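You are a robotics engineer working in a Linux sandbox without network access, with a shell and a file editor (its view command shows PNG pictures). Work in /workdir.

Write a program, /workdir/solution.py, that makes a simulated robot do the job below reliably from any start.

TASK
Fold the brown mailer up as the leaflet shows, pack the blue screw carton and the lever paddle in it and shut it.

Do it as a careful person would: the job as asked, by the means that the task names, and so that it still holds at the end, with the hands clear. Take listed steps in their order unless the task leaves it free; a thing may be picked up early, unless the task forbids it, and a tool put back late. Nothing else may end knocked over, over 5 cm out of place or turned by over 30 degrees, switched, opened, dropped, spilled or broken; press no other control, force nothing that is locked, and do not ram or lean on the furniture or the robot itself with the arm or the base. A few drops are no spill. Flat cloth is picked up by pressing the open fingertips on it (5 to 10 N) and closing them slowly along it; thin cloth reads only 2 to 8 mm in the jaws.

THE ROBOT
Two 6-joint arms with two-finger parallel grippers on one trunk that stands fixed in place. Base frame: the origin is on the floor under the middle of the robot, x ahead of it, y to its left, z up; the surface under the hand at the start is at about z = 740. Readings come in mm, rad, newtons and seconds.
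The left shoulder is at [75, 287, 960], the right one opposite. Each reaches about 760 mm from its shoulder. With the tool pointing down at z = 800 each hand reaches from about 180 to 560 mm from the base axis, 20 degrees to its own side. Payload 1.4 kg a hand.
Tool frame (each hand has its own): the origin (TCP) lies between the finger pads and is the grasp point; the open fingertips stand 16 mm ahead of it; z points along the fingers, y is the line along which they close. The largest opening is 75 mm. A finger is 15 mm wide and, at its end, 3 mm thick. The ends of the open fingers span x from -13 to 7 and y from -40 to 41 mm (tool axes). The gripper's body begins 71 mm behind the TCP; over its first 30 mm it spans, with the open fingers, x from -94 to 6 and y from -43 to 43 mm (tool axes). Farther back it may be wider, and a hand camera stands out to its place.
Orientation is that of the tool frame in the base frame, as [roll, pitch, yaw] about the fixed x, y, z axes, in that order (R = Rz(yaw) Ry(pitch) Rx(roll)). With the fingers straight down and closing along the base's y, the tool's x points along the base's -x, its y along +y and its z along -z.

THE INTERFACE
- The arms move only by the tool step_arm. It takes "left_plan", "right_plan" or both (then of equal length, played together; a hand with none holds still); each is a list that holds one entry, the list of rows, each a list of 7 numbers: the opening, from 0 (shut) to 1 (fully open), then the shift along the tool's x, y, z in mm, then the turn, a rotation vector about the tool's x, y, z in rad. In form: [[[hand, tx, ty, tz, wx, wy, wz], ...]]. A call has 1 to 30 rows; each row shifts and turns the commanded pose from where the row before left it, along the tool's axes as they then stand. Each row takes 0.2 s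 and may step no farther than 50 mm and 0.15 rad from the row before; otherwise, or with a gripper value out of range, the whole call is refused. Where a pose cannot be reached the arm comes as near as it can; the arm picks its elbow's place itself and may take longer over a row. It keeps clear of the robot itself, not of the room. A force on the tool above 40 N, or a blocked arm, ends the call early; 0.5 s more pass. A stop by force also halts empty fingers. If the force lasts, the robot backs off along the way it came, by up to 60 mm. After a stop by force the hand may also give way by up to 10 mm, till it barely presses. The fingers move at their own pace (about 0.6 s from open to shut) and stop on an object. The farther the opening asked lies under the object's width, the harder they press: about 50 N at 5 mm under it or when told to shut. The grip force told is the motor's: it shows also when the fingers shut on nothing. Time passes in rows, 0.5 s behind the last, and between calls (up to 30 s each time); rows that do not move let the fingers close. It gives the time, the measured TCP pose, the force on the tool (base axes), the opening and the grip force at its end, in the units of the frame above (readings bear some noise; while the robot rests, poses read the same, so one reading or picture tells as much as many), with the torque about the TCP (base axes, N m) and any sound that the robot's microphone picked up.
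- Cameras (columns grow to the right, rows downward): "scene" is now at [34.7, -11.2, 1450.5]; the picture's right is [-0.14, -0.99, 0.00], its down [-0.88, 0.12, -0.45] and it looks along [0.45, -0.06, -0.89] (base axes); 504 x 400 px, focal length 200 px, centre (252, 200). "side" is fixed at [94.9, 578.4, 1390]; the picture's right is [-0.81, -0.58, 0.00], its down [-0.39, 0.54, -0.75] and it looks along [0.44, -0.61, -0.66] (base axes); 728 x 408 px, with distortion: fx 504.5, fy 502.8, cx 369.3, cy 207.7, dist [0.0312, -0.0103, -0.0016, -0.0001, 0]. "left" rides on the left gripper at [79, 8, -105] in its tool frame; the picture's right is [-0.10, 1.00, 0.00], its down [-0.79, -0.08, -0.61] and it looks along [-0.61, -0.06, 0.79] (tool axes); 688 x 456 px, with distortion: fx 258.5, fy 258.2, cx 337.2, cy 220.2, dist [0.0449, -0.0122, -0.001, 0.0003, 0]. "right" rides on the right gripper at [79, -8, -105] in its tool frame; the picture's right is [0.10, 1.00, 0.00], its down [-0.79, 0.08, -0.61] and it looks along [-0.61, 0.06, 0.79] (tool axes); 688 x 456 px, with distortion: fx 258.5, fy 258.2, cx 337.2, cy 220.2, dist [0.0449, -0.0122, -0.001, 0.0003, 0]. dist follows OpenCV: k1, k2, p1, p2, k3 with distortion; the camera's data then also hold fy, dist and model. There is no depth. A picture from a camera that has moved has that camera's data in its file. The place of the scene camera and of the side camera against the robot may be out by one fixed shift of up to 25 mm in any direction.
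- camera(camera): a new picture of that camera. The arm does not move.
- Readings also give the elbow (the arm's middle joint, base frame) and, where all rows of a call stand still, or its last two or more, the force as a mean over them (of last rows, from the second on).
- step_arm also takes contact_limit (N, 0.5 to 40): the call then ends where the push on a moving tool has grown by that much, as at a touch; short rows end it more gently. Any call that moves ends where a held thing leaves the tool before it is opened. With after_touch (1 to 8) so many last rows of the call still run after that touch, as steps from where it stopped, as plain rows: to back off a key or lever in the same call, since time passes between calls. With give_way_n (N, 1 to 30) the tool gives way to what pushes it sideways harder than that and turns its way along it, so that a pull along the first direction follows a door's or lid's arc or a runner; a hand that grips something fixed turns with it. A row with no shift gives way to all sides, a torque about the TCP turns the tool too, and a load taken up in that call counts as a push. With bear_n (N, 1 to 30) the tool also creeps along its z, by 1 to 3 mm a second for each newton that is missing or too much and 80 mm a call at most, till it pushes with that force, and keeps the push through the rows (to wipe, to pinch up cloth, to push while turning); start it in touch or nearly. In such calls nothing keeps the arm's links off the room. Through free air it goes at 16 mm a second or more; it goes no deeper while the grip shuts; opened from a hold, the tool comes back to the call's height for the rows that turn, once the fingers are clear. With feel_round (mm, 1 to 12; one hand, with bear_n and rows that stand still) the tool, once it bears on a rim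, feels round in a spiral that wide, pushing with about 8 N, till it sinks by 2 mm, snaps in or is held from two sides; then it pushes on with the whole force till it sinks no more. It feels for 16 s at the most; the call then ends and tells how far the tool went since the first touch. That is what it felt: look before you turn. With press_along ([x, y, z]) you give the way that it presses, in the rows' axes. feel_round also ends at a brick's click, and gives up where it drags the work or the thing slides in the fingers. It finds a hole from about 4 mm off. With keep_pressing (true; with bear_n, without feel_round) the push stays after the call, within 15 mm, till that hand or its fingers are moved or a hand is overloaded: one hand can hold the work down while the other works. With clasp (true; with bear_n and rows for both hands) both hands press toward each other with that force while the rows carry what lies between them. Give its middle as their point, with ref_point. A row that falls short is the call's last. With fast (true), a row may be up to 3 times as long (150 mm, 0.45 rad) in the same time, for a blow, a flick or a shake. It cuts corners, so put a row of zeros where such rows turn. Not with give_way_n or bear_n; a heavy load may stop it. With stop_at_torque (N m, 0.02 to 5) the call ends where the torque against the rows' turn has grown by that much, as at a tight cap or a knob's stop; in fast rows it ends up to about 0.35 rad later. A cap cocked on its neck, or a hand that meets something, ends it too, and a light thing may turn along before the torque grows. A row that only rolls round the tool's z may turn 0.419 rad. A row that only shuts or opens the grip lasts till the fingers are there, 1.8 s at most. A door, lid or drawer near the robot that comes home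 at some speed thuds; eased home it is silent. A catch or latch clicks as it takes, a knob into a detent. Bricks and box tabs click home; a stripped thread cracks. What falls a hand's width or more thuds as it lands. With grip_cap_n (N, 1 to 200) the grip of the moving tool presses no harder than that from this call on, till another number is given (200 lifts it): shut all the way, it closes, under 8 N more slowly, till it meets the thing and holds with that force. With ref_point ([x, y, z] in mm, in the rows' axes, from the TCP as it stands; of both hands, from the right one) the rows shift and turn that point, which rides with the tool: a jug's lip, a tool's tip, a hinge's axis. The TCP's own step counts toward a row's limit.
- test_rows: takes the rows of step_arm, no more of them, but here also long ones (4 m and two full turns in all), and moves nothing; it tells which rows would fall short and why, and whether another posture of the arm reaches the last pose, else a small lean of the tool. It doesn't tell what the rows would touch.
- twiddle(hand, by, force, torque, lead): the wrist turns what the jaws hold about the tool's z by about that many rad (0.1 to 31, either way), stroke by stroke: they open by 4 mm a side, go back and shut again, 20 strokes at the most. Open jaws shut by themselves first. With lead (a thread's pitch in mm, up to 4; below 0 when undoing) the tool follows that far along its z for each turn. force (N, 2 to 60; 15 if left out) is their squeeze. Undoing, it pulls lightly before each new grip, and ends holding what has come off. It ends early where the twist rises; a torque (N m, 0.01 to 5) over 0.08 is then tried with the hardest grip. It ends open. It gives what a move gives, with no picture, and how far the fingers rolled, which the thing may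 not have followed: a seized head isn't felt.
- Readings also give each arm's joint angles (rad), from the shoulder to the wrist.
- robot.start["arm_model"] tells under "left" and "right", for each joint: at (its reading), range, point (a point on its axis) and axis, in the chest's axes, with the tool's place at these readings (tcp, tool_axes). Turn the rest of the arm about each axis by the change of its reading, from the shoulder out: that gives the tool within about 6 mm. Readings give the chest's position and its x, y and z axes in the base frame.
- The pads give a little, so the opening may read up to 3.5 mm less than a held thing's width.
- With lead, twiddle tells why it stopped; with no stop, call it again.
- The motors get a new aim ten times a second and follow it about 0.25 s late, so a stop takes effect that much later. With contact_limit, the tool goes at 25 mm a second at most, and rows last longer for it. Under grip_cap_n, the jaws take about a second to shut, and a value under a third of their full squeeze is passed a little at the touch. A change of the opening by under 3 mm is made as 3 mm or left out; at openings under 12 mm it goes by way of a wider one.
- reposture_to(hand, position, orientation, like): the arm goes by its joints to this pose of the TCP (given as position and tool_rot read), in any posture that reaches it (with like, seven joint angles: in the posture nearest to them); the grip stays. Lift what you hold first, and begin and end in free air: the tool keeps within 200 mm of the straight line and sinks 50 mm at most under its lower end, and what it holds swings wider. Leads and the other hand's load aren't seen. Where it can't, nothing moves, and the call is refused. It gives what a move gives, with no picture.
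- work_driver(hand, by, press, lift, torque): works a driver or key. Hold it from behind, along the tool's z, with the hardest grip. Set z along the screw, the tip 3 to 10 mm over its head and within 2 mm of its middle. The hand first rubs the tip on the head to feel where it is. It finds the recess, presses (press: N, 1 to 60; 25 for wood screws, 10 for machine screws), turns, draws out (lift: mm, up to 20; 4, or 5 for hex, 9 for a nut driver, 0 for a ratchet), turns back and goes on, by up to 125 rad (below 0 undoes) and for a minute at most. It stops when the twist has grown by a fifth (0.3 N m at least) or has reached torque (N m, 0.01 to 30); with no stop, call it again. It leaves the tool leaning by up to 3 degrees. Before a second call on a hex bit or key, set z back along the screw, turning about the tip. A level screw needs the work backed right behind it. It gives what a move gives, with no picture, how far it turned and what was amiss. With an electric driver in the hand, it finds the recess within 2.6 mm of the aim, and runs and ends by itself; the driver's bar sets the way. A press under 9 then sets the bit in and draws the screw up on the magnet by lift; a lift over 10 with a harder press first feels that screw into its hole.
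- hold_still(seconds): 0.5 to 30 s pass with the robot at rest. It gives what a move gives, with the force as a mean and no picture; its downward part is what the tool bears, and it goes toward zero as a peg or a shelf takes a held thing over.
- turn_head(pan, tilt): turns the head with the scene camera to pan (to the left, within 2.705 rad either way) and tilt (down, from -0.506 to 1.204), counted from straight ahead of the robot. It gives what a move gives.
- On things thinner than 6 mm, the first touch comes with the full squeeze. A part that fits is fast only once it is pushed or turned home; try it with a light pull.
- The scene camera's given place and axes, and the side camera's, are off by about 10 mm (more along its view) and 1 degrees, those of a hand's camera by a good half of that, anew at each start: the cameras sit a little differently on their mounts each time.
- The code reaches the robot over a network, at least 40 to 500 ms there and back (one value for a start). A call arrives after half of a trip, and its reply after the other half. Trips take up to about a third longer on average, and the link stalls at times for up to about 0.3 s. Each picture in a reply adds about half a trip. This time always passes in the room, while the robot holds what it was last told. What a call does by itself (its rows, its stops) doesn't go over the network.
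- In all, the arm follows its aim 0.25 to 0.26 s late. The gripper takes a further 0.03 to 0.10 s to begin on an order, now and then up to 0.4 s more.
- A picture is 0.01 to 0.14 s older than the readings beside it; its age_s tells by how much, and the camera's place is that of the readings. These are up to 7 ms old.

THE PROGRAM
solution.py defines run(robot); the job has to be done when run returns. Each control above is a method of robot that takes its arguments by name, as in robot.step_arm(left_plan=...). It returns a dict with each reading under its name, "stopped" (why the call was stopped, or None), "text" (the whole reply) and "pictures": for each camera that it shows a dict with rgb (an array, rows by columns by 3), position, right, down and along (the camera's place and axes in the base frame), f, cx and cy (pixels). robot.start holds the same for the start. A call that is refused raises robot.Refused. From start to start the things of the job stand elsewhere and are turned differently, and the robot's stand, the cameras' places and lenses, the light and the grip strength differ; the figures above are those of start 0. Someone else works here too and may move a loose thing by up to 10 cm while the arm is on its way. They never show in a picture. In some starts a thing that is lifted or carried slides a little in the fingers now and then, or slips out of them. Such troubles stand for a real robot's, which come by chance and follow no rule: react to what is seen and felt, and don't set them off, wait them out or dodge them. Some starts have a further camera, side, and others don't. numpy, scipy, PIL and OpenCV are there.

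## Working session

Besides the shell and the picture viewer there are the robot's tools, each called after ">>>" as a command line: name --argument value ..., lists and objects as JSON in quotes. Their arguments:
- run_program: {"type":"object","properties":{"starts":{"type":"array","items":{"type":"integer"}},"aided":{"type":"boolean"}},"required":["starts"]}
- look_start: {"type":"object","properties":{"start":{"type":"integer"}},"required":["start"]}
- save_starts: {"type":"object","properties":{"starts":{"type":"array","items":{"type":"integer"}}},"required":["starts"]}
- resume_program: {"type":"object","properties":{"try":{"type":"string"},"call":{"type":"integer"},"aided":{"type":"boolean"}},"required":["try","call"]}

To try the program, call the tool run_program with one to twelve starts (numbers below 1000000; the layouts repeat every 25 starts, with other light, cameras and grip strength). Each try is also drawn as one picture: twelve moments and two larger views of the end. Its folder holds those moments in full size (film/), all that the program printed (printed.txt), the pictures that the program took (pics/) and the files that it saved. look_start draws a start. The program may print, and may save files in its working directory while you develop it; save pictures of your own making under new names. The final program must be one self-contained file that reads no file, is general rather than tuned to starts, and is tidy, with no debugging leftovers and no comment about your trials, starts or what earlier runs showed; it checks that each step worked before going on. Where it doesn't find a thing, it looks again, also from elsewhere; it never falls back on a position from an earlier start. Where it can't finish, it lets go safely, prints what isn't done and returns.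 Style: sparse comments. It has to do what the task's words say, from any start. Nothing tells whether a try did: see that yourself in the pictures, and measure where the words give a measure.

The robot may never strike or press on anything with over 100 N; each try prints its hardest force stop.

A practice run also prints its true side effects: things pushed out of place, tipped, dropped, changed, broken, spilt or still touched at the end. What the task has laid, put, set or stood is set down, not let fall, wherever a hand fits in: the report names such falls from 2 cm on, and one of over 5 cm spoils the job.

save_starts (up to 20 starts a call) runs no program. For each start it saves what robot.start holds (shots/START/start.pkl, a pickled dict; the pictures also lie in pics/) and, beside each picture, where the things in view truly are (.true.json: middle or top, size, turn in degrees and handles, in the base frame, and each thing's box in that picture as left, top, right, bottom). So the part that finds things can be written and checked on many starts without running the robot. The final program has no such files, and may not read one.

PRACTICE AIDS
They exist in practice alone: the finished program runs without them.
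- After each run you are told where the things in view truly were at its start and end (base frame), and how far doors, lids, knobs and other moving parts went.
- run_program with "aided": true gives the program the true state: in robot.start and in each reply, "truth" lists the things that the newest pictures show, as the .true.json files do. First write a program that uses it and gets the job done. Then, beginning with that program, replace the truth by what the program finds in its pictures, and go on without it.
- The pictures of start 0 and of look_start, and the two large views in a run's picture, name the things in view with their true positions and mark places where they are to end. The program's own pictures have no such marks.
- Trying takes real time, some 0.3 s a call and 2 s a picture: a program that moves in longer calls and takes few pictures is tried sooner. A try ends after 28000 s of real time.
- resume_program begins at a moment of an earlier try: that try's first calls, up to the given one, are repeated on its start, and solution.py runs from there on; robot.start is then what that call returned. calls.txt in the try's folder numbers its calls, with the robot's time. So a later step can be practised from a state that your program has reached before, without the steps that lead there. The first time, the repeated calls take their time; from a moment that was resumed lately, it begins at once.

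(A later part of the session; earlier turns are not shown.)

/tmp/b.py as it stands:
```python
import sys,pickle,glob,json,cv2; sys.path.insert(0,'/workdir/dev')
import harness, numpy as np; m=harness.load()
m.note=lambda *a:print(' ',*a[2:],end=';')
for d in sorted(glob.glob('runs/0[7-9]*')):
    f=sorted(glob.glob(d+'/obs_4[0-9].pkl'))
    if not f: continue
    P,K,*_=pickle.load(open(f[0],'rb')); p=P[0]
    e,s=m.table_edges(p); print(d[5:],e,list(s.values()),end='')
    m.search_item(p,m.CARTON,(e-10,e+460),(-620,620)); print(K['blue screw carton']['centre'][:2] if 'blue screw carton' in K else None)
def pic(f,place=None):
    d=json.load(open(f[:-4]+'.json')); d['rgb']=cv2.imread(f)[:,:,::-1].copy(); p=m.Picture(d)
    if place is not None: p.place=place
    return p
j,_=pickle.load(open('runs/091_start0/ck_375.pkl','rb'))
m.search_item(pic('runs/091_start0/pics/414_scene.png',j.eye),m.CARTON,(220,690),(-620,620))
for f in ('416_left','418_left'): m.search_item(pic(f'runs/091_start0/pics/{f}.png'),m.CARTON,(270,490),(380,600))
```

```bash
cd /workdir; sed -n 270,525p dev/p5_job.py
```

```text
    def right_wall(self, arm, f, sag):
        """Takes the front or back wall by the ear on this hand's side and turns it upright."""
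        s = -arm.side
        hinge = self.box @ pose([0, f * HALF_DEPTH, CARD / 2])
        grip = inv(hinge) @ self.at(s * 90, f * 27, 33, 0, 24 + 6 * f)
        path = [hinge @ pose(R=about([1, 0, 0], -f * a)) @ grip for a in np.linspace(sag, -6, 3 + int(sag / 5))]
        self.travel({arm: raised(path[0], 55)}, grips={arm: [0.45]})
        self.move({arm: path[0]}, step=18, free=False)
        self.pinch(arm, 14, "ear")
        self.follow({arm: path[1:]}, push={arm: self.box[:3, :3] @ [0, -1.5 * f, -3]}, rest=2)
        dbg('righted', arm, None)

    def lift_side(self, arm):
        """Bends the side flap's end up, so that a finger gets under it."""
        s = -arm.side
        inner, enough = ("inner", s), 11
        for tops in ((28, 30), (30,), (30,), ()):
            if self.angles.get(inner, 0) > enough:
                return
            if not tops:
                raise Failed("the side flap stays flat")
            held = self.lift(arm, Fork(arm, self.hinge(inner, -30 * s), s, 14), 65.3, tops)
            self.slack.add(inner)
            self.angles[inner], enough = 12, 5 if held else 11
            self.observe({inner: 12})

    def roll_side(self, arm):
        """Stands the outer wall up and turns the inner wall over it into the mailer."""
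        s = -arm.side
        fork = Fork(arm, self.hinge(("outer", s)), s)
        start = fork(*ROLL[0][:6])
        self.travel({arm: raised(start, 85)}, grips={arm: [0]})
        self.move({arm: start}, step=15, free=False)
        half_rolled = {("outer", s): 60, ("rim", s): 45, ("inner", s): 70}
        self.angles.update(half_rolled)
        self.slack |= set(half_rolled)
        self.trace([fork], ROLL[:9])
        dbg('over', arm, fork.frame)
        self.trace([fork], ROLL[8:], rest=2)
        dbg('in', arm, fork.frame)
        for load in RIM_LOADS:
            self.press_rim(arm, fork, *load)
        return fork

    def press_rim(self, arm, fork, weight, inward, tips, opening, cap=200):
        """Bears on the side wall's rim with the rail behind the fingers, while the fingertips push outward."""
        T, outward = arm.tip(), fork.frame[:3, 0]
        T = pose(T[:3, 3] - 2.5 * UP + 0.2 * (tips - inward) * outward, T[:3, :3])
        force = -weight * UP - inward * outward
        self.follow({arm: [T]}, push={arm: np.r_[force + tips * outward, np.cross(T[:3, :3] @ RAIL, force)]},
                    grips={arm: [opening / 75]}, grip_cap_n=cap, rest=2)
        dbg(f'press {weight} {inward} {tips} {opening} {cap}', arm, fork.frame)

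    def latch(self, arm, fork):
        """The jaws draw the tabs over their slots and slacken, and the rim is pressed down until the tabs click."""
        s, clicks = -arm.side, self.clicks
        for _ in range(5):
            u, _, z = apply(inv(fork.frame), arm.tip()[:3, 3])
            wide = max(arm.opening, 26)
            self.trace([fork], [(u - wide / 2, z, 0, wide, 49, 33, 0, -8), (u - wide / 2, z + 5, 0, wide, 47, 33, 0, 0),
                                   (-10, z + 3, 0, 14, 46, 31, 0, 0)], step=6, grip_cap_n=200)
            self.pinch(arm, 200, "side wall", 4, 20)
            for load in LATCH_LOADS:
                if self.clicks == clicks:
                    self.press_rim(arm, fork, *load, 0, 2)
            if self.clicks > clicks:
                self.press_rim(arm, fork, *LATCH_LOADS[-1], 0, 2)
                fixed = {"back": 90, "front": 89, ("back ear", s): 90, ("front ear", s): 90, ("outer", s): 89.6, ("rim", s): 86, ("inner", s): 93}
                self.angles.update(fixed)
                self.slack -= set(fixed)
                return
        raise Failed("the tabs do not click home")

    def slide(self, arm, place):
        """Slides the mailer to this place by the part that the hand holds."""
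        if moved(self.box, place) > 10:
            goal = place @ inv(self.box) @ arm.goal
            self.move({arm: [raised(arm.goal, 2), raised(goal, 2), goal]}, step=8, free=False, rest=2)
            self.box = place
            dbg('slid', arm, None)

    def clamp_side(self, arm):
        """Takes the finished side wall between the jaws and holds the mailer down by it."""
        s = -arm.side
        T = self.at(s * 89.5, 0, 30, 0, 24)
        self.travel({arm: [raised(arm.goal, max(0, TABLE + 100 - arm.goal[2, 3])), raised(T, 70)]}, grips={arm: [0.5]}, grip_cap_n=200)
        self.move({arm: T}, step=18, free=False)
        self.pinch(arm, 25, "side wall", 4, 18)
        self.slide(arm, self.square())
        self.bear(arm, 16)

    def fold_ears(self, arm):
        s, holder = -arm.side, self.arm_at(-arm.side)
        back, front = ("back ear", s), ("front ear", s)
        self.steady(holder)
        self.observe({"back": 8, "lid": 8})
        if self.angles[back] < 50:
            self.fold_ear(arm, s)
            self.angles[back] = 70
            self.observe({"back": 12, back: 35})
        if self.angles[front] < 50:
            self.turn_ear(arm, s)
            self.angles[front] = 82
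        self.release(holder, 110)
        self.park()
        self.observe({"back": 12, "lid": 8, back: 20})
        return self.angles[back] > 50

    def close_right(self):
        arm, holder = self.right, self.left
        fresh = ("outer", 1) not in self.angles
        if fresh:
            self.steady(holder)
            self.lift_side(arm)
            self.release(holder, 110)
        self.right_wall(holder, 1, np.clip(90 - self.angles["back"], 4, 40))
        self.jaws({holder: 0}, grip_cap_n=30)
        self.bear(holder, 16)
        self.angles["back"] = 90
        self.observe({"back": 8})
        if fresh:
            self.right_wall(arm, -1, 6)
            self.let_go(arm)
            self.observe()
        fork = self.roll_side(arm)
        self.unhand(holder, 0.25)  # a back wall that leans in keeps the rim up
        self.latch(arm, fork)
        self.let_go(arm, 0.55, 90)
        self.rise(holder, 90)
        self.observe()
        return True

    def close_left(self):
        arm, holder = self.left, self.right
        self.clamp_side(holder)
        self.observe()
        self.lift_side(arm)
        self.latch(arm, self.roll_side(arm))
        self.let_go(arm, 0.55, 90)
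        self.let_go(holder, 0.55, 90)
        self.park()
        self.observe({"lid": 10, "tuck": 10})
        return True


BACK_SAG = 14  # degrees by which the back wall leans outward

# For each stroke at a back ear: how many stations to go back by, then stations of the fingertip's height, angle and radius
# with the azimuth, lean and heading of the fingers.
EAR_PATHS = [
    (0, [(15, -66, 64, 95, 44, -10), (15, -46, 36, 95, 44, -10), (17, -12, 28, 95, 46, -12), (22, 32, 25, 88, 50, -18),
         (27, 76, 26, 78, 53, -24)]),
    (4, [(28, 6, 56, 88, 50, 88), (28, 22, 33, 88, 50, 88), (28, 60, 26, 85, 50, 85), (26, 90, 26, 75, 50, 80),
         (22, 118, 26, 60, 50, 75), (18, 140, 27, 50, 48, 75), (15, 158, 29, 42, 46, 68)]),
]

# The inner fingertip's way round a side wall's crease: u, z, lean, jaw width, pitch, along, push along u and z.
ROLL = [(160, 8, -52, 0, 20, 10, 0, 0), (108, 3, -52, 0, 20, 10, -0.8, 0), (97, 21, -52, 0, 22, 10, -0.5, 0.5),
        (75, 44, -46, 0, 30, 15, -0.7, 0.9), (42, 73, -38, 0, 40, 22, -1.3, 0.7), (42, 73, -38, 50, 40, 22, -1.3, 0.7),
        (2, 86, -32, 50, 46, 28, -2, 0), (-21, 85, -26, 50, 48, 30, -2, -1.2), (-36, 75, -22, 50, 48, 30, -1, -2.5),
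        (-36, 62, -18, 50, 48, 30, 0, -3), (-39, 45, -10, 50, 48, 30, 0, -3), (-40, 30, -3, 50, 48, 32, 0, -2),
        (-40, 21, 0, 50, 49, 33, 0, -4)]
RAIL = np.array([4, 0, -87])
# Loads on the rim: down, inward, outward at the fingertips, and the jaws' width.
RIM_LOADS = [(12, 0, 0, 50), (16, 0, 0, 66), (20, 4, 0, 66), (23, 11, 0, 66), (23, 11, 0, 66), (20, 5, 4, 50)]
LATCH_LOADS = [(8, 0, 0), (16, 2, 2), (23, 5, 3)]


# ---------------------------------------------------------------- the two items

class Packer(Sides):
    taken = None

    def grasp_pose(self, arm, item, place, choices):
        """How this hand takes the item across its width, or None; a choice is a skew, a pitch and a roll."""
        for skew, pitch, roll in choices:
            for flip in sorted((0, 180), key=lambda a: abs(wrap(yaw_of(place) + a - arm.bearing(place[:3, 3])))):
                toward = np.sign(wrap(arm.bearing(place[:3, 3]) - yaw_of(place) - flip))
                T = place @ pose([item.hold, 0, 5 + 0.3 * roll], facing(flip + toward * skew, pitch, toward * roll))
                if arm.reaches(T) and arm.reaches(raised(T, 25)):
                    return T

    def pick(self, item, place, choices):
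        """Looks again from just above the item and takes it; gives the hand and its pose in the item's frame."""
        arm = self.arm_at(np.sign(place[1, 3]))
        for _ in range(4):
            T = self.grasp_pose(arm, item, place, choices)
            if T is None:
                raise Failed(f"the {item.name} is out of reach")
            self.travel({arm: arm.above(T, 80)}, grips={arm: [1]}, grip_cap_n=200)
            before, (x, y) = place, place[:2, 3]
            place = search_item(self.look(arm), item, (x - 110, x + 110), (y - 110, y + 110))
            if place is None:
                raise Failed(f"the {item.name} is no longer where it was")
            if gap(before, place)[0] < 14:
                break
        T = self.grasp_pose(arm, item, place, choices)
        if T is None:
            raise Failed(f"the {item.name} is out of reach")
        self.move({arm: raised(T, 24)}, step=18, exact=2.5)
        self.move({arm: T}, step=8, free=False)
        self.pinch(arm, item.squeeze, item.name, 12, item.width + 12)
        self.taken = arm, T
        return arm, inv(place) @ arm.tip()

    def carry(self, arm, poses):
        if arm.goal[2, 3] < TABLE + 20:
            self.move({arm: raised(arm.goal, 18)}, step=9, free=False, carrying=True)
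        self.travel({arm: poses}, carrying=True)

    def put(self, arm, T, over):
        """Carries the held item low through the poses in over, sets it down at T and lets go."""
        self.carry(arm, over)
        self.move({arm: raised(T, 25)}, step=18, free=False, exact=3, carrying=True)
        self.follow({arm: [raised(T, h) for h in (17, 10, 5, 2, 0)]}, rest=2)
        dbg('set', arm, None)
        self.taken = None
        self.let_go(arm, min(1, (arm.opening + 14) / 75), 95)

    def put_back(self):
        """Returns an item that is still in the jaws to where it was taken from."""
        if self.taken and self.taken[0].opening > 12:
            arm, T = self.taken
            clear = [arm.above(arm.goal, 95), arm.above(T, 95)] if gap(arm.goal, self.box)[0] < 170 else []
            self.put(arm, T, clear + [raised(T, 28)])
        self.taken = None

    def swept(self):
        """Points of the table that the mailer or the hands will pass over while it is folded."""
        turned, square = self.turned(self.lid_side()), self.square()
        body = EDGE_POINTS[EDGE_POINTS[:, 1] < 130]
        shares = np.linspace(0, 1, 10)
        return np.concatenate([apply(between(self.box, turned, t), EDGE_POINTS[::3]) for t in shares]
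                              + [apply(between(turned, square, t), body[::3]) for t in shares]
                              + [square[:3, 3] + np.mgrid[-70:81:15, -300:301:15, 0:1].reshape(3, -1).T])

    def clear_away(self, item):
        """Moves an item that lies in the way, or is awkward to reach, to the side."""
        place, swept = self.find_item(item), self.swept()
        side = np.sign(place[1, 3])

        def room(P):
            return np.linalg.norm(swept - P[:3, 3], axis=1).min()

        def handy(P, least):
            return room(P) > least and abs(P[1, 3]) > 300 and self.grasp_pose(self.arm_at(side), item, P, PLAIN) is not None

        if handy(place, 55):
            return True
        spots = [flat(x, side * y, 0) for x in np.arange(max(330, self.edge + 70), self.edge + 400, 20)
                 for y in np.arange(min(460, self.sides[side] - 65), 250, -20)]
        spot = next(P for P in sorted(spots, key=lambda P: (-min(room(P), 75), np.hypot(P[0, 3] - 400, abs(P[1, 3]) - 460))) if handy(P, 0))
        arm, grip = self.pick(item, place, PLAIN + SLANTED)
        goals = [spot @ pose(R=about(UP, a)) @ grip for a in range(0, 360, 15)]
        goal = min(filter(arm.reaches, goals), key=lambda G: abs(yaw_of(G @ inv(pose(R=facing())))))
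```

```bash
cd /workdir; cat dev/p4_hands.py; diff <(sed -n '/^class Sides/,/^class Packer/p' dev_094/p5_job.py) <(sed -n '/^class Sides/,/^class Packer/p' dev/p5_job.py)
```

```text
# ---------------------------------------------------------------- what the hands do with card

def down(force):
    return np.array([0, 0, -float(force), 0, 0, 0])


class Fork:
    """Poses of a hand whose jaws open across a crease: u runs along the flat flap, z out of the card."""

    def __init__(self, arm, frame, way=None, pitch=0):
        self.arm, self.frame, self.pitch = arm, frame, pitch
        self.floor = CARD / 2 + 5.5 * abs(np.sin(np.radians(pitch)))
        self.way = way or (1 if wrap(yaw_of(frame) - arm.bearing(frame[:3, 3])) < 0 else -1)
        self.force = arm.strength(self(0, 0, 0, 70), 25)

    def __call__(self, u, z, lean=0, width=0, pitch=None, along=0):
        """The inner fingertip at (u, z); lean points the fingers outward."""
        a = np.radians(lean)
        spot = [u + width / 2 * np.cos(a), self.way * along, z + width / 2 * np.sin(a)]
        return self.frame @ pose(spot, facing(90 * self.way, self.pitch if pitch is None else pitch, -self.way * lean))

    def weight(self, T, downward, inward, offset):
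        """A push, in shares of the full one, that acts that far toward the inner finger."""
        force = -self.force * (downward * UP + inward * self.frame[:3, 0])
        return np.r_[force, np.cross(T[:3, 1] * self.way * offset, force)]


class Hands(Scout):
    def rise(self, arm, height=70):
        self.follow({arm: [arm.near(raised(arm.tip(), z)) for z in (0, 4, 15, 40, height)]})

    def pinch(self, arm, force, what, least=0.8, most=9):
        """Shuts the jaws, and tells by their opening that the thing is between them."""
        self.jaws({arm: 0}, grip_cap_n=force)
        dbg('pinched ' + what, arm, None)
        if DRY[0]: arm.opening = least + 2
        if not least < arm.opening < most:
            raise Failed(f"the jaws missed the {what}")

    def hold(self, arm, T, force=30):
        """Pins the card to the table with the shut fingers."""
        self.travel({arm: raised(T, 70)}, grips={arm: [0]}, grip_cap_n=200)
        self.move({arm: raised(T, 7)}, step=18, free=False)
        self.follow({arm: [raised(T, h) for h in (4, 1, 0, 0)]}, push={arm: [down(f) for f in (0, 3, 7, 10)]})
        self.bear(arm, arm.strength(T, force))

    def release(self, arm, height=60):
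        arm.press = 0
        self.follow({arm: [arm.near(raised(arm.tip(), z)) for z in (0, 6, 16, 35, height)]}, push={arm: [down(f) for f in (8, 0, 0, 0, 0)]})

    def unhand(self, arm, opening):
        """Stops pressing and opens the jaws."""
        arm.press = 0
        T = arm.tip()
        self.follow({arm: [T] * 4 + [raised(T, 1)] * 2}, grips={arm: [arm.grip] * 3 + [opening]})

    def let_go(self, arm, opening=0.35, height=70):
        self.unhand(arm, opening)
        self.rise(arm, height)

    def lift(self, arm, fork, length, tops):
        """Squeezes a flat flap from crease to edge and tips it up, stroke by stroke; tells whether the last one held it."""
        u, before = max(-8, length - 70), self.box
        self.travel({arm: raised(fork(u, fork.floor, -2.3, 75), 70)}, grips={arm: [1]}, grip_cap_n=200)
        if self.observe() > 25:
            raise Failed("the mailer has been moved")
        fork.frame = self.box @ inv(before) @ fork.frame
        note('lift', fork.pitch, fork.force)
        fork = self.plant(arm, fork, u)
        for top in tops:
            self.squeeze(arm, fork, length - u - 2)
            if DRY[0]: arm.opening = 64
            before, after = arm.opening, self.stroke(arm, fork, top)
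            if after < 47:  # the flap stands steep between the jaws
                break
        self.rise(arm, 95)
        return after > before - 11

    def plant(self, arm, fork, u):
        """Stands the open fingers astride a flap with the weight on the inner one, just behind the crease."""
        T = fork(u, fork.floor, -2.3, 75)
        self.move({arm: raised(T, 6)}, step=15, free=False, exact=1.5)
        self.follow({arm: [raised(T, h) for h in (3, 0, 0)]}, push={arm: [fork.weight(T, f, 0, 0) for f in (0.05, 0.25, 0.55)]})
        for _ in range(2):
            self.follow({arm: [arm.tip()]}, push={arm: fork.weight(T, 1, 0.1, 22)})
        return Fork(arm, arm.tip() @ inv(T) @ fork.frame @ pose([u, 0, 0]), fork.way, fork.pitch)

    def squeeze(self, arm, fork, width):
        """Shuts the jaws on the flap's edge; where the outer finger passes over it, tilts the hand further."""
        for lean in (-2.5, -4.5, -6.5):
            T = fork(0, fork.floor, lean, width)
            self.follow({arm: [T]}, push={arm: fork.weight(T, 1, 0.14, 0.3 * width)}, grips={arm: [0]}, grip_cap_n=0.44 * fork.force, rest=3)
            note('squeeze', lean, arm.opening)
            if arm.opening > 40 or DRY[0]:
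                return
            self.spread(arm, fork, 0, lean - 2)
        raise Failed("the jaws slip over the flap's edge")

    def spread(self, arm, fork, lean, end):
        """Opens the jaws and rolls the hand from lean to end, all on the inner fingertip."""
        widths = np.r_[np.linspace(arm.opening, 75, 2 + int((75 - arm.opening) / 20))[1:], 75]
        path = [fork(0, fork.floor, lean, w) for w in widths] + [fork(0, fork.floor, a, 75) for a in np.linspace(lean, end, 2 + int(lean / 7))[1:]]
        self.follow({arm: path}, push={arm: [fork.weight(T, 0.85, 0, 30) for T in path]}, grips={arm: widths / 75}, grip_cap_n=200)

    def stroke(self, arm, fork, top):
        """Tips a squeezed flap up by rolling the hand over the inner finger, lets go and rolls back; gives its last width."""
        width = arm.opening
        path = [fork(0, fork.floor, a, width) for a in [0, 4, 9, *np.linspace(15, top, 2 + int((top - 15) / 7))]]
        self.follow({arm: path}, push={arm: [fork.weight(T, 1, 0.16, width / 2) for T in path]}, grips={arm: [(width - 14) / 75]})
        dbg('stroke', arm, fork.frame)
        width = arm.opening
        self.spread(arm, fork, top, -2.3)
        return width

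    def sweep(self, arm, crease, stations, orient, stiffness, step=14, rest=1):
        """Pushes a flap round its crease; a station is (place along the crease, angle, radius).

        orient is the hand's orientation, or one for each station.
        """
        turns = [pose(R=R) for R in np.broadcast_to(orient, (len(stations), 3, 3))]
        path, pushes = [], []
        for a, b, A, B in zip(stations, stations[1:], turns, turns[1:]):
            length = max(abs(b[0] - a[0]), np.radians(abs(b[1] - a[1])) * b[2], abs(b[2] - a[2]))
            count = 1 + int(max(length / step, gap(A, B)[1] / 0.12))
            rub = 0.3 * np.clip((b[2] - a[2]) / 10, -1, 1)
            for t in np.arange(1, count + 1) / count:
                along, angle, radius = np.add(a, t * np.subtract(b, a))
                c, s = np.cos(np.radians(angle)), np.sin(np.radians(angle))
                path.append(pose(apply(crease, [radius * c, along, radius * s]), between(A, B, t)[:3, :3]))
                force = stiffness * np.clip(10 + angle, 0, 29 + 0.4 * angle) / radius * (b[1] > a[1])
                pushes.append(crease[:3, :3] @ [-s + rub * c, 0, c + rub * s] * force)
        self.follow({arm: path}, push={arm: pushes}, rest=rest)

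    def polar(self, arm, crease):
        x, _, z = apply(inv(crease), arm.tip()[:3, 3])
        return np.degrees(np.arctan2(z, x)) % 360, np.hypot(x, z)

    def flatten(self, arm, crease, goal=163):
        """Bears down on a wall that leans over the floor, so that it springs back no further than upright."""
        for share in (0.7, 1, 1, 1, 1):
            angle = np.radians(self.polar(arm, crease)[0])
            way = crease[:3, :3] @ [-np.sin(angle), 0, np.cos(angle)]
            self.follow({arm: [arm.tip()]}, push={arm: share * arm.strength(arm.tip(), 26) * way}, rest=2)
            dbg(f'flatten {np.round(self.polar(arm, crease))}', arm, crease)
            if self.polar(arm, crease)[0] > goal:
                break

    def trace(self, forks, stations, step=12, **options):
        """Takes the inner fingertips through stations: a fork's six numbers, then the push along u and z."""
        rows = []
        for a, b in zip(stations, stations[1:]):
            change = np.subtract(b, a)
            count = 1 + int(max(np.abs(change[:6]) / [step, step, 7, 16, 7, step]))
            rows += [a + change * k / count for k in range(1, count + 1)]
        self.follow({fork.arm: [fork(*row[:6]) for row in rows] for fork in forks},
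                    push={fork.arm: [fork.frame[:3, :3] @ [row[6], 0, row[7]] for row in rows] for fork in forks},
                    grips={fork.arm: [row[3] / 75 for row in rows] for fork in forks}, **options)
68,69c68,70
<         for _ in range(3):
<             if self.angles.get(("inner", s), 0) > 11:
---
>         inner, enough = ("inner", s), 11
>         for tops in ((28, 30), (30,), (30,), ()):
>             if self.angles.get(inner, 0) > enough:
71,74c72,77
<             self.lift(arm, Fork(arm, self.hinge(("inner", s), -30 * s), s, 14), 65.3, (28, 30))
<             self.slack.add(("inner", s))
<             self.angles["inner", s] = 12
<             self.observe({("inner", s): 12})
---
>             if not tops:
>                 raise Failed("the side flap stays flat")
>             held = self.lift(arm, Fork(arm, self.hinge(inner, -30 * s), s, 14), 65.3, tops)
>             self.slack.add(inner)
>             self.angles[inner], enough = 12, 5 if held else 11
>             self.observe({inner: 12})
86c89
<         self.trace(arm, fork, ROLL[:9])
---
>         self.trace([fork], ROLL[:9])
88c91
<         self.trace(arm, fork, ROLL[8:], rest=2)
---
>         self.trace([fork], ROLL[8:], rest=2)
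109c112
<             self.trace(arm, fork, [(u - wide / 2, z, 0, wide, 49, 33, 0, -8), (u - wide / 2, z + 5, 0, wide, 47, 33, 0, 0),
---
>             self.trace([fork], [(u - wide / 2, z, 0, wide, 49, 33, 0, -8), (u - wide / 2, z + 5, 0, wide, 47, 33, 0, 0),
111,112c114
<             self.jaws({arm: 0})
<             dbg('shut', arm, fork.frame)
---
>             self.pinch(arm, 200, "side wall", 4, 20)
211,212c213,214
<         (-36, 62, -18, 48, 48, 30, 0, -3), (-40, 45, -10, 54, 48, 30, 0, -3), (-42, 30, -3, 62, 48, 32, 0, -2),
<         (-42, 21, 0, 66, 49, 33, 0, -4)]
---
>         (-36, 62, -18, 50, 48, 30, 0, -3), (-39, 45, -10, 50, 48, 30, 0, -3), (-40, 30, -3, 50, 48, 32, 0, -2),
>         (-40, 21, 0, 50, 49, 33, 0, -4)]
215c217
< RIM_LOADS = [(12, 0, 0, 66), (20, 4, 0, 66), (23, 11, 0, 66), (23, 11, 0, 66), (20, 5, 4, 50)]
---
> RIM_LOADS = [(12, 0, 0, 50), (16, 0, 0, 66), (20, 4, 0, 66), (23, 11, 0, 66), (23, 11, 0, 66), (20, 5, 4, 50)]
```

```bash
cd /workdir; cat b.py; cat dev/harness.py; ls runs | tail -30; python b.py 97_10 10-10 170 | head -90
```

```text
"""b.py [N] : brief logs of the last N runs;  b.py RUN_START STEP[-STEP] [width]: that step's log"""
import sys,glob,os,re,shutil
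a=sys.argv[1:]
if a and '_' in a[0]:
    r,s=a[0].split('_'); L=open(f'/workdir/runs/{int(r):03d}_start{s}/log.txt').read().split('\n'); lo,hi=(a[1].split('-')*2)[:2]; k=-1
    for l in L:
        if l.startswith('STEP'): k=float(l.split()[1])
        if float(lo)<=k<=float(hi) and not re.match('STEP|search|lift |real',l): print(l.replace('STOPPED stopped in','STOP').replace('wall top','rim').replace('the held thing left the tool','HELD')[:int(a[2]) if a[2:] else 135])
else:
  for d in sorted(glob.glob('/workdir/runs/*'),key=os.path.getmtime)[-int(a[0] if a else 2):]:
    out=[]; tries=0; f=0
    L=open(d+'/log.txt').read().split('\n')
    for i,l in enumerate(L):
        if l.startswith('STEP'): tries=f=0
        if l.startswith('==') and not l.startswith('== end'): tries+=1
        if 'STOPPED' in l and 'left the tool' not in l: f+=1
        if l.startswith('END'): (tries>1 or f or ' ' in l[4:] or l[4:6] in ('12','13')) and out.append('['+l[4:]+(f' x{tries}' if tries>1 else '')+(f' F{f}' if f else '')+']')
        if l.startswith(('FAILED','ABORT')): out.append('\n  '+l[:150]+'\n')
        if re.match(r'[\w.]*(Error|Failed|Refused|Overload)\b',l): out.append('\n  '+'\n  '.join(x.strip()[:150] for x in L[i-3:i+1])+'\n')
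    print(d.split('/')[-1],' '.join(out))
  os.system('date')
"""dev only: builds the program from its parts, adds checkpoints, logging and debug pictures"""
import os, sys, pickle, types, glob, time, traceback
import numpy as np
np.set_printoptions(precision=1,suppress=True,linewidth=220)
def load():
    m=types.ModuleType('prog'); sys.modules['prog']=m; m.note=note; m.dbg=dbg; m.mark=mark; m.DRY=DRY; m.report=report; m.shot=shot
    for f in sorted(glob.glob('/workdir/dev/p[0-9]_*.py')): exec(compile(open(f).read(),f,'exec'),m.__dict__)
    return m
LOG=[None]
def note(*a):
    s=' '.join(str(round(float(x),1)) if isinstance(x,(float,np.floating)) else str(x) for x in a)
    if LOG[0] is None: print(s)
    else: LOG[0].write(s+'\n'); LOG[0].flush()
class Wrap:
    def __init__(s,robot,n=0): s.r=robot; s.n=n; s.start=robot.start; s.Refused=robot.Refused; s.truth=robot.start.get('truth'); s.last=__import__('collections').defaultdict(int,robot.start); s.T={}
    def __getattr__(s,k):
        f=getattr(s.r,k)
        def g(**kw):
            prev=s.last; t=time.time(); r=f(**kw); s.n+=1; a=s.T.setdefault(k,[0,0,0]); a[0]+=1; a[1]+=time.time()-t; a[2]+=r.get('time_s',s.last.get('time_s',0))-s.last.get('time_s',0); TIMES.update(s.T)
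            if r.get('truth'): s.truth=r['truth']; KNOW.update({t['name']:t for t in r['truth']})
            if 'time_s' in r: s.last=r
            for key in r:
                if key not in KNOWN and key!='stops so far' and not key.startswith('stopped') and not key.startswith(('left_','right_')) and 'joints allow' not in key: note('  [',s.n,key,':',r[key],']')
            if r.get('stopped'): note('  [',s.n,'STOPPED',r['stopped'][:70],'forces before',prev['left_contact_force'],prev['right_contact_force'],'after',r['left_contact_force'],r['right_contact_force'],']')
            return r
        return g
KNOWN={'stopped','text','time_s','chest position','chest axes','head pan, tilt','truth','pictures','taken'}
def short(n): return n.replace('brown mailer ','').replace('right ','R').replace('left ','L').replace(' wall','').replace('front ear','fe').replace('back ear','be').replace('lid wing','wing')
def state(job,tag='',cams=('scene',)):
    """takes pictures (so the truth is fresh) and logs the true angles"""
    if DRY[0]: return {}
    T={t['name']:t for t in job.robot.truth or []} if not cams else {}
    for c in cams:
        p=job.look({'left':job.left,'right':job.right}.get(c)); SHOTS.append((f'{job.robot.n} {tag}',p.rgb,c))
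        for t in job.robot.truth or []: T[t['name']]=t
        KNOW.update({t['name']:t for t in job.robot.truth or []})
        pickle.dump(([p],dict(KNOW),job.box,dict(job.angles),None,getattr(job,'gauge',None),set(job.slack)),open(f'obs_{job.robot.n}.pkl','wb'))
    m=T.get('brown mailer',{})
    D=sys.modules['prog'].inv(job.box)@true_box(job) if m else np.eye(4)
    return f"#{job.robot.n} {tag} | box {D[0,3]:.0f} {D[1,3]:.0f} {sys.modules['prog'].yaw_of(D):.0f}"+(f" tilt {m.get('tilt')}" if m.get('tilt') else '')+' | '+line()
SHOTS=[]; KNOW={}; TIMES={}
def sheet():
    import cv2
    if not SHOTS: return
    ims=[]
    for tag,rgb,c in SHOTS:
        rgb=np.asarray(rgb)
        if c=='scene': rgb=rgb[90:290,110:394]
        elif c!='side': rgb=rgb[60:340,130:544]
        im=cv2.resize(rgb,(560,380),interpolation=cv2.INTER_CUBIC); im=(255*(im/255.)**0.8).astype(np.uint8)
        cv2.putText(im,tag,(5,20),0,0.6,(255,255,0),2); ims.append(im)
    for k in range(0,len(ims),12):
        P=ims[k:k+12]; P+=[P[0]*0]*(-len(P)%3)
        cv2.imwrite(f'sheet{k//12}.jpg',np.vstack([np.hstack(P[i:i+3]) for i in range(0,len(P),3)])[:,:,::-1],[1,88])
def mark(job,name):
    if DRY[0]: return
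    w=job.robot; job.robot=None
    for v in job.views: v[0].cache=v[0].small=None
    V=job.views; job.views=V if name in('cal',) else []
    pickle.dump((job,w.n),open(f'ck_{w.n}.pkl','wb')); job.robot=w; job.views=V
    note('==',name,'call',w.n,'t',w.last.get('time_s'))
def begin(robot,m,ck=None):
    LOG[0]=open('log.txt','w')
    if ck is None: job=m.Job(Wrap(robot))
    else: job,n=pickle.load(open(glob.glob(f'/workdir/runs/{ck[0]:03d}_*{ck[2] if ck[2:] else str()}/ck_{ck[1]}.pkl')[0],'rb')); job.robot=Wrap(robot,n)
    JOB[0]=job; return job
JOB=[None]
def guard(f):
    def run(robot):
        t=time.time()
        try: f(robot)
        except Exception: note(traceback.format_exc()[-900:])
        finally: sheet(); JOB[0] and mark(JOB[0],'end'); note('real s',time.time()-t,{k:np.round(v) for k,v in TIMES.items()})
    return run
DRY=[False]; ROWS=[0]; TRACE=[]

def dbg(tag,arm=None,frame=None,cams=()):
    """logs true angles and the arm's tip (and tilt) in a frame"""
    j=JOB[0]; m=sys.modules['prog']
    if DRY[0]: return
    T=state(j,tag,cams)
    if arm is not None:
        F=m.inv(j.box if frame is None else frame); P=F@arm.tip(); G=F@arm.goal; r=lambda v:' '.join(f'{x:.0f}' for x in v)
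        T+=f" | tip {r(P[:3,3])} off {r(P[:3,3]-G[:3,3])} F {r(F[:3,:3]@(np.linalg.solve(arm.jacobian(arm.q,m.TIP)[1].T,arm.lag()*m.STIFFNESS*1000))[:3])} o{arm.opening:.0f} g{j.robot.last[arm.name+'_grip_force']:.0f}"
    note(T)
def true(name,default=0):
    return next((t['now'] for n,t in KNOW.items() if short(n)==name),default)
KEY={'front':'front wall','back':'back wall','lid':'lid','tuck':'tuck flap'}
for s_,w_ in ((1,'right'),(-1,'left')):
    KEY.update({('front ear',s_):w_+' front ear',('back ear',s_):w_+' back ear',('wing',s_):w_+' lid wing',('outer',s_):w_+' outer wall',('rim',s_):w_+' wall top',('inner',s_):w_+' inner wall'})
def true_box(job):
    m=sys.modules['prog']; b=KNOW['brown mailer']; return getattr(job,'gauge',np.eye(4))@m.flat(*b['centre'][:2],b['yaw'])
def gauge(job):
    m=sys.modules['prog']
    if 'brown mailer' in KNOW:
        job.gauge=np.eye(4); job.gauge=job.box@m.inv(true_box(job)); note('gauge',job.box[:2,3]-KNOW['brown mailer']['centre'][:2],m.yaw_of(job.gauge),'edge',job.edge)
def report(job,pictures,fit,loose):
    m=sys.modules['prog']; n=job.robot.n
    for p in pictures: p.cache=p.small=None
    pickle.dump((pictures,dict(KNOW),job.box,dict(job.angles),loose,getattr(job,'gauge',None),set(job.slack)),open(f'obs_{n}.pkl','wb'))
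    SHOTS.append((f'{n} obs',pictures[0].rgb,'scene'))
    if 'brown mailer' not in KNOW: return note(f'#{n} obs',fit.box[:2,3],m.yaw_of(fit.box),'share',int(fit.share*100),{k:round(fit.angles[k]) for k in loose or ()})
    D=m.inv(true_box(job))@fit.box; M=m.inv(job.box)@fit.box
    note(f'#{n} obs err',D[:2,3],m.yaw_of(D),'moved',M[:2,3],m.yaw_of(M),'share',int(fit.share*100),' '.join(f"{short(KEY[k])}:{fit.angles[k]:.0f}/{true(short(KEY[k])):.0f}" for k in loose or ()),'|',line())
def line():
    return ' '.join(f"{short(n)}={t['now']:.0f}" for n,t in sorted(KNOW.items()) if 'now' in t and abs(t['now'])>1.5 and abs(t['now']-LASTLINE.get(n,0))>1.5 and not LASTLINE.update({n:t['now']}))
LASTLINE={}
def shot(job,arm):
    if DRY[0]: return
    p=job.look(arm); SHOTS.append((f'{job.robot.n} shot',p.rgb,arm.name)); pickle.dump(([p],dict(KNOW),job.box,dict(job.angles),None,getattr(job,'gauge',None),set(job.slack)),open(f'obs_{job.robot.n}.pkl','wb'))
WANT={2:{'front':24},4:{'tuck flap':10},5:{'back':66},6:{'front':70},8:{'Lbe':60,'Lfe':60},9:{'Rbe':60,'Rfe':60},10:{'Rwall top':74},11:{'Lwall top':74},14:{'Lwing':95,'Rwing':95}}
SHOW={2:['front'],3:['front'],4:['tuck flap'],5:['back','lid'],6:['front','back'],7:['front','back'],8:['Lbe','Lfe','back','front'],9:['Rbe','Rfe','back','front'],10:['Rwall top','Rinner','Router'],11:['Lwall top','Linner','Louter','Rwall top'],14:['Lwing','Rwing','tuck flap','lid'],15:['lid','tuck flap','Lwing','Rwing']}
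def go(j,first=-1,last=99,strict=True):
    """runs the job's steps first..last; stops where the truth shows a failure"""
    if first<0: j.ensure(*j.steps()[0]); j.ensure(*j.steps()[1]); gauge(j); mark(j,'cal')
    for k,step in enumerate(j.steps()[2:],-4):
        k=k if k>1 else (k+4)/5
        if first<=k<=last:
            note('STEP',k); j.ensure(*step)
            note('END',f"{k}@{j.robot.last['time_s']:.0f}",*[f'{true(n):.0f}' for n in SHOW.get(k,())])
            for n,v in WANT.get(k,{}).items():
                if strict and KNOW and true(n)<v: return note('ABORT',n,true(n))
086_start5
087_start17
088_start17
089_start17
090_start17
091_start0
091_start1
091_start2
091_start4
092_start2
093_start2
094_start10
094_start11
094_start6
094_start7
094_start8
094_start9
095_start10
095_start11
095_start12
095_start3
095_start7
095_start8
096_start7
097_start10
097_start13
097_start14
097_start15
097_start3
097_start7
== roll the right side call 285 t 540.3
#294 obs err [0.6 0.3] -0.1 moved [0.1 0.2] 0.0 share 85  | 
squeeze -2.5 69.1
#303 stroke | box -1 -0 0 | Rinner=27 Rrim=5 | tip 27 2 19 off -4 2 -0 F -10 3 -26 o68 g7
squeeze -2.5 66.7
#306 stroke | box -1 -0 0 | Rinner=40 | tip 27 2 20 off -1 2 0 F -11 4 -27 o64 g8
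#309 obs err [0.5 0.2] -0.2 moved [-0.  -0.1] -0.0 share 86 Rinner:14/14 | Rinner=14
#313 pinched ear | box -1 -1 0 | Lbe=90 | tip -91 41 40 off -1 -3 -3 F 2 2 -3 o2 g18
#314 righted | box 2 -10 3 | back=92 Lbe=86 | tip -92 10 31 off -2 -14 1 F -6 -6 -4 o2 g16
#319 obs err [0.1 0.3] -0.3 moved [  2.3 -10. ] 2.9 share 76 back:93/92 | 
#322 pinched ear | box -0 -0 0 | Rfe=90 | tip 90 -28 39 off -0 3 3 F 2 1 -7 o2 g18
#323 righted | box -0 1 1 | front=92 | tip 90 -23 36 off -0 0 6 F -5 18 -7 o2 g15
#326 obs err [0.6 0.6] -0.4 moved [0.6 1.2] 0.9 share 61  | Rfe=84
#329 over | box -1 0 0 | Rinner=16 Router=2 Rrim=44 | tip -13 15 53 off -0 -15 -13 F -7 10 -4 o50 g0
#330 in | box -1 0 0 | Rfe=81 | tip -11 20 10 off 4 -13 -11 F -6 6 -9 o50 g0
#331 press 12 0 0 50 200 | box -1 0 0 |  | tip -11 18 8 off 0 -2 0 F -3 5 -19 o50 g0
#332 press 16 0 0 66 200 | box -1 0 0 | Rfe=79 | tip -17 19 8 off -6 0 3 F 1 2 -22 o66 g0
#333 press 20 4 0 66 200 | box -1 0 0 |  | tip -19 19 8 off -2 0 2 F -9 6 -28 o67 g2
#334 press 23 11 0 66 200 | box -1 0 0 |  | tip -21 18 8 off 0 -0 2 F -18 7 -32 o67 g6
#335 press 23 11 0 66 200 | box -1 0 0 |  | tip -22 18 7 off 1 0 2 F -18 6 -31 o67 g6
#336 press 20 5 4 50 200 | box -1 0 0 |  | tip -13 19 6 off 9 0 2 F -3 1 -30 o51 g1
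#339 pinched side wall | box -1 6 -2 | back=78 Rbe=88 Rfe=87 | tip 91 30 10 off 0 -1 -1 F 6 -6 8 o2 g54
FAILED roll the right side the jaws missed the side wall
#345 obs err [ 0.7 -0.1] 0.5 moved [-0.4  5.4] -1.1 share 98 Rrim:30/44 Lfe:80/86 Rinner:33/16 Rfe:81/83 Router:1/1 front:66/92 Lbe:85/86 Rbe:84/83 back:80/78 tuck flap:2
== roll the right side call 345 t 645.5
#348 pinched ear | box 0 0 -1 | Lbe=90 | tip -91 33 38 off -1 0 0 F -2 -1 -5 o2 g18
#349 righted | box 1 -3 1 | back=92 Lbe=88 | tip -91 18 31 off -1 -6 1 F -6 -7 -2 o2 g16
#354 obs err [0.7 0.3] 0.1 moved [ 1.8 -2.7] 1.6 share 83 back:94/92 | 
#357 over | box -1 -0 -0 | Rrim=47 | tip -14 16 55 off -1 -14 -11 F -7 8 -6 o50 g0
#358 in | box -1 -0 -0 |  | tip -9 17 10 off 6 -16 -11 F -9 11 -11 o50 g0
#359 press 12 0 0 50 200 | box -1 -0 -0 |  | tip -9 15 8 off -0 -2 1 F -3 5 -20 o50 g0
#360 press 16 0 0 66 200 | box -1 -0 -0 |  | tip -14 15 8 off -5 0 2 F -0 2 -22 o66 g0
#361 press 20 4 0 66 200 | box -1 -0 -0 |  | tip -17 15 7 off -2 -1 2 F -10 7 -29 o66 g2
#362 press 23 11 0 66 200 | box -1 -0 -0 |  | tip -20 15 8 off -1 1 4 F -18 7 -32 o67 g6
#363 press 23 11 0 66 200 | box -1 -0 -0 |  | tip -19 15 8 off 3 -0 2 F -20 7 -32 o67 g6
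#364 press 20 5 4 50 200 | box -1 -0 -0 |  | tip -12 14 6 off 8 -1 1 F -3 2 -29 o50 g2
#367 pinched side wall | box -1 3 -0 | back=78 Rbe=89 Rfe=88 | tip 90 28 10 off -1 -3 -0 F 5 -3 7 o2 g53
FAILED roll the right side the jaws missed the side wall
#373 obs err [1.1 0.4] 0.3 moved [-0.3  3.2] 0.2 share 98 Rrim:32/47 Lfe:80/86 Rinner:33/17 Rfe:81/84 Router:1/1 front:66/92 Lbe:88/88 Rbe:84/83 back:80/78 tuck flap:25/2
== roll the right side call 373 t 700.1
#376 pinched ear | box 1 -1 -0 | Lbe=90 | tip -90 32 37 off -0 -1 -0 F -1 2 -5 o2 g18
#377 righted | box 2 -4 2 | back=92 Lbe=88 | tip -91 16 30 off -1 -8 1 F -8 -7 -2 o2 g16
#382 obs err [0.5 0.6] -0.1 moved [ 2.1 -3.1] 1.7 share 85 back:94/92 | 
#385 over | box -1 -1 0 |  | tip -13 14 53 off 0 -16 -13 F -7 12 -6 o50 g0
#386 in | box -1 -1 0 |  | tip -11 19 10 off 4 -14 -11 F -7 8 -12 o50 g0
#387 press 12 0 0 50 200 | box -1 -1 0 |  | tip -10 16 7 off 1 -3 -0 F -4 6 -21 o50 g0
#388 press 16 0 0 66 200 | box -1 -1 0 |  | tip -15 16 7 off -4 -0 2 F -1 3 -24 o66 g0
#389 press 20 4 0 66 200 | box -1 -1 0 |  | tip -18 16 7 off -2 -0 3 F -9 7 -29 o66 g1
#390 press 23 11 0 66 200 | box -1 -1 0 |  | tip -20 16 7 off -0 0 3 F -17 7 -32 o67 g5
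#391 press 23 11 0 66 200 | box -1 -1 0 |  | tip -19 16 7 off 4 0 2 F -18 7 -32 o67 g5
#392 press 20 5 4 50 200 | box -1 -1 0 |  | tip -11 16 6 off 8 -0 1 F -3 2 -29 o50 g2
#395 pinched side wall | box -1 9 -1 | back=78 Rbe=88 Rfe=87 | tip 90 30 11 off 0 -1 2 F 3 -2 7 o2 g53
FAILED roll the right side the jaws missed the side wall
#401 obs err [0.3 0.1] -0.2 moved [-1.   8.6] -1.1 share 98 Rrim:25/48 Lfe:78/86 Rinner:40/17 Rfe:81/84 Router:2/1 front:66/92 Lbe:88/88 Rbe:84/83 back:80/78 tuck flap:25
== roll the right side call 401 t 753.9
#404 pinched ear | box 2 1 0 | Lbe=89 | tip -91 32 36 off -1 -1 -2 F -1 1 -4 o2 g16
#405 righted | box 2 -0 1 | back=92 | tip -91 20 29 off -1 -4 -1 F -10 -11 -0 o2 g16
#410 obs err [0.7 0.3] 0.3 moved [ 2.4 -0. ] 1.5 share 85 back:94/92 | 
#413 over | box -1 -0 -0 | Rrim=49 | tip -12 15 54 off 1 -15 -12 F -7 9 -6 o50 g0
#414 in | box -1 -0 -0 |  | tip -10 16 10 off 5 -17 -11 F -7 11 -12 o50 g0
#415 press 12 0 0 50 200 | box -1 -0 -0 |  | tip -9 14 7 off 1 -3 0 F -4 6 -21 o50 g0
#416 press 16 0 0 66 200 | box -1 -0 -0 |  | tip -16 14 8 off -7 1 3 F 1 1 -24 o66 g0
#417 press 20 4 0 66 200 | box -1 -0 -0 |  | tip -19 14 7 off -2 -1 2 F -9 7 -28 o66 g1
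#418 press 23 11 0 66 200 | box -1 -0 -0 |  | tip -22 14 7 off -1 0 3 F -17 7 -32 o67 g6
#419 press 23 11 0 66 200 | box -1 -0 -0 |  | tip -22 14 7 off 2 -0 3 F -18 8 -33 o67 g6
#420 press 20 5 4 50 200 | box -1 -0 -0 |  | tip -14 13 6 off 8 -1 1 F -3 2 -29 o50 g1
#423 pinched side wall | box -3 7 -1 | back=78 Rbe=88 Rfe=87 | tip 88 30 10 off -2 -1 -0 F 6 -7 8 o2 g53
FAILED roll the right side the jaws missed the side wall
#429 obs err [0.2 0.5] 0.4 moved [-2.4  7.6] -0.9 share 98 Rrim:27/49 Lfe:77/86 Rinner:41/17 Rfe:80/83 Router:2/1 front:65/92 Lbe:88/88 Rbe:84/83 back:80/78 tuck flap:25/
== roll the right side call 429 t 807.1
#432 pinched ear | box 2 -1 -0 |  | tip -90 32 35 off -0 -1 -3 F -3 -1 -4 o2 g18
#433 righted | box 2 -2 1 | back=92 | tip -90 19 28 off -0 -4 -2 F -8 -9 1 o2 g16
#438 obs err [0.7 0.4] 0.4 moved [ 2.3 -1.3] 1.0 share 85 back:93/92 | 
#441 over | box -1 -0 -0 |  | tip -14 15 53 off -1 -15 -13 F -6 11 -4 o50 g0
#442 in | box -1 -0 -0 |  | tip -11 16 10 off 4 -17 -11 F -8 12 -12 o50 g0
#443 press 12 0 0 50 200 | box -1 -0 -0 |  | tip -12 14 8 off -1 -3 1 F -3 7 -20 o50 g0
#444 press 16 0 0 66 200 | box -1 -0 -0 |  | tip -17 14 8 off -5 1 2 F -1 5 -22 o66 g0
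#445 press 20 4 0 66 200 | box -1 -0 -0 |  | tip -19 15 8 off -1 0 3 F -9 7 -28 o66 g2
#446 press 23 11 0 66 200 | box -1 -0 -0 |  | tip -21 15 8 off 1 1 3 F -17 8 -31 o67 g5
#447 press 23 11 0 66 200 | box -1 -0 -0 |  | tip -21 15 8 off 2 0 3 F -18 9 -32 o67 g7
#448 press 20 5 4 50 200 | box -1 -0 -0 |  | tip -13 14 6 off 8 -1 1 F -4 3 -28 o50 g1
#451 pinched side wall | box -2 10 -1 | back=78 Lbe=88 Rbe=88 Rfe=87 | tip 89 31 11 off -1 -0 0 F 5 -6 9 o2 g53
FAILED roll the right side the jaws missed the side wall
#457 obs err [-0.  -0.2] 0.1 moved [-2.2  9.7] -1.3 share 97 Rrim:26/49 Lfe:77/86 Rinner:41/17 Rfe:80/83 Router:3/1 front:65/92 Lbe:89/88 Rbe:84/83 back:80/78 tuck flap:2
Traceback (most recent call last):
  File "/workdir/dev/harness.py", line 71, in run
    try: f(robot)
         ~^^^^^^^
  File "solution.py", line 6, in run
    j=begin(robot,m); go(j)
```

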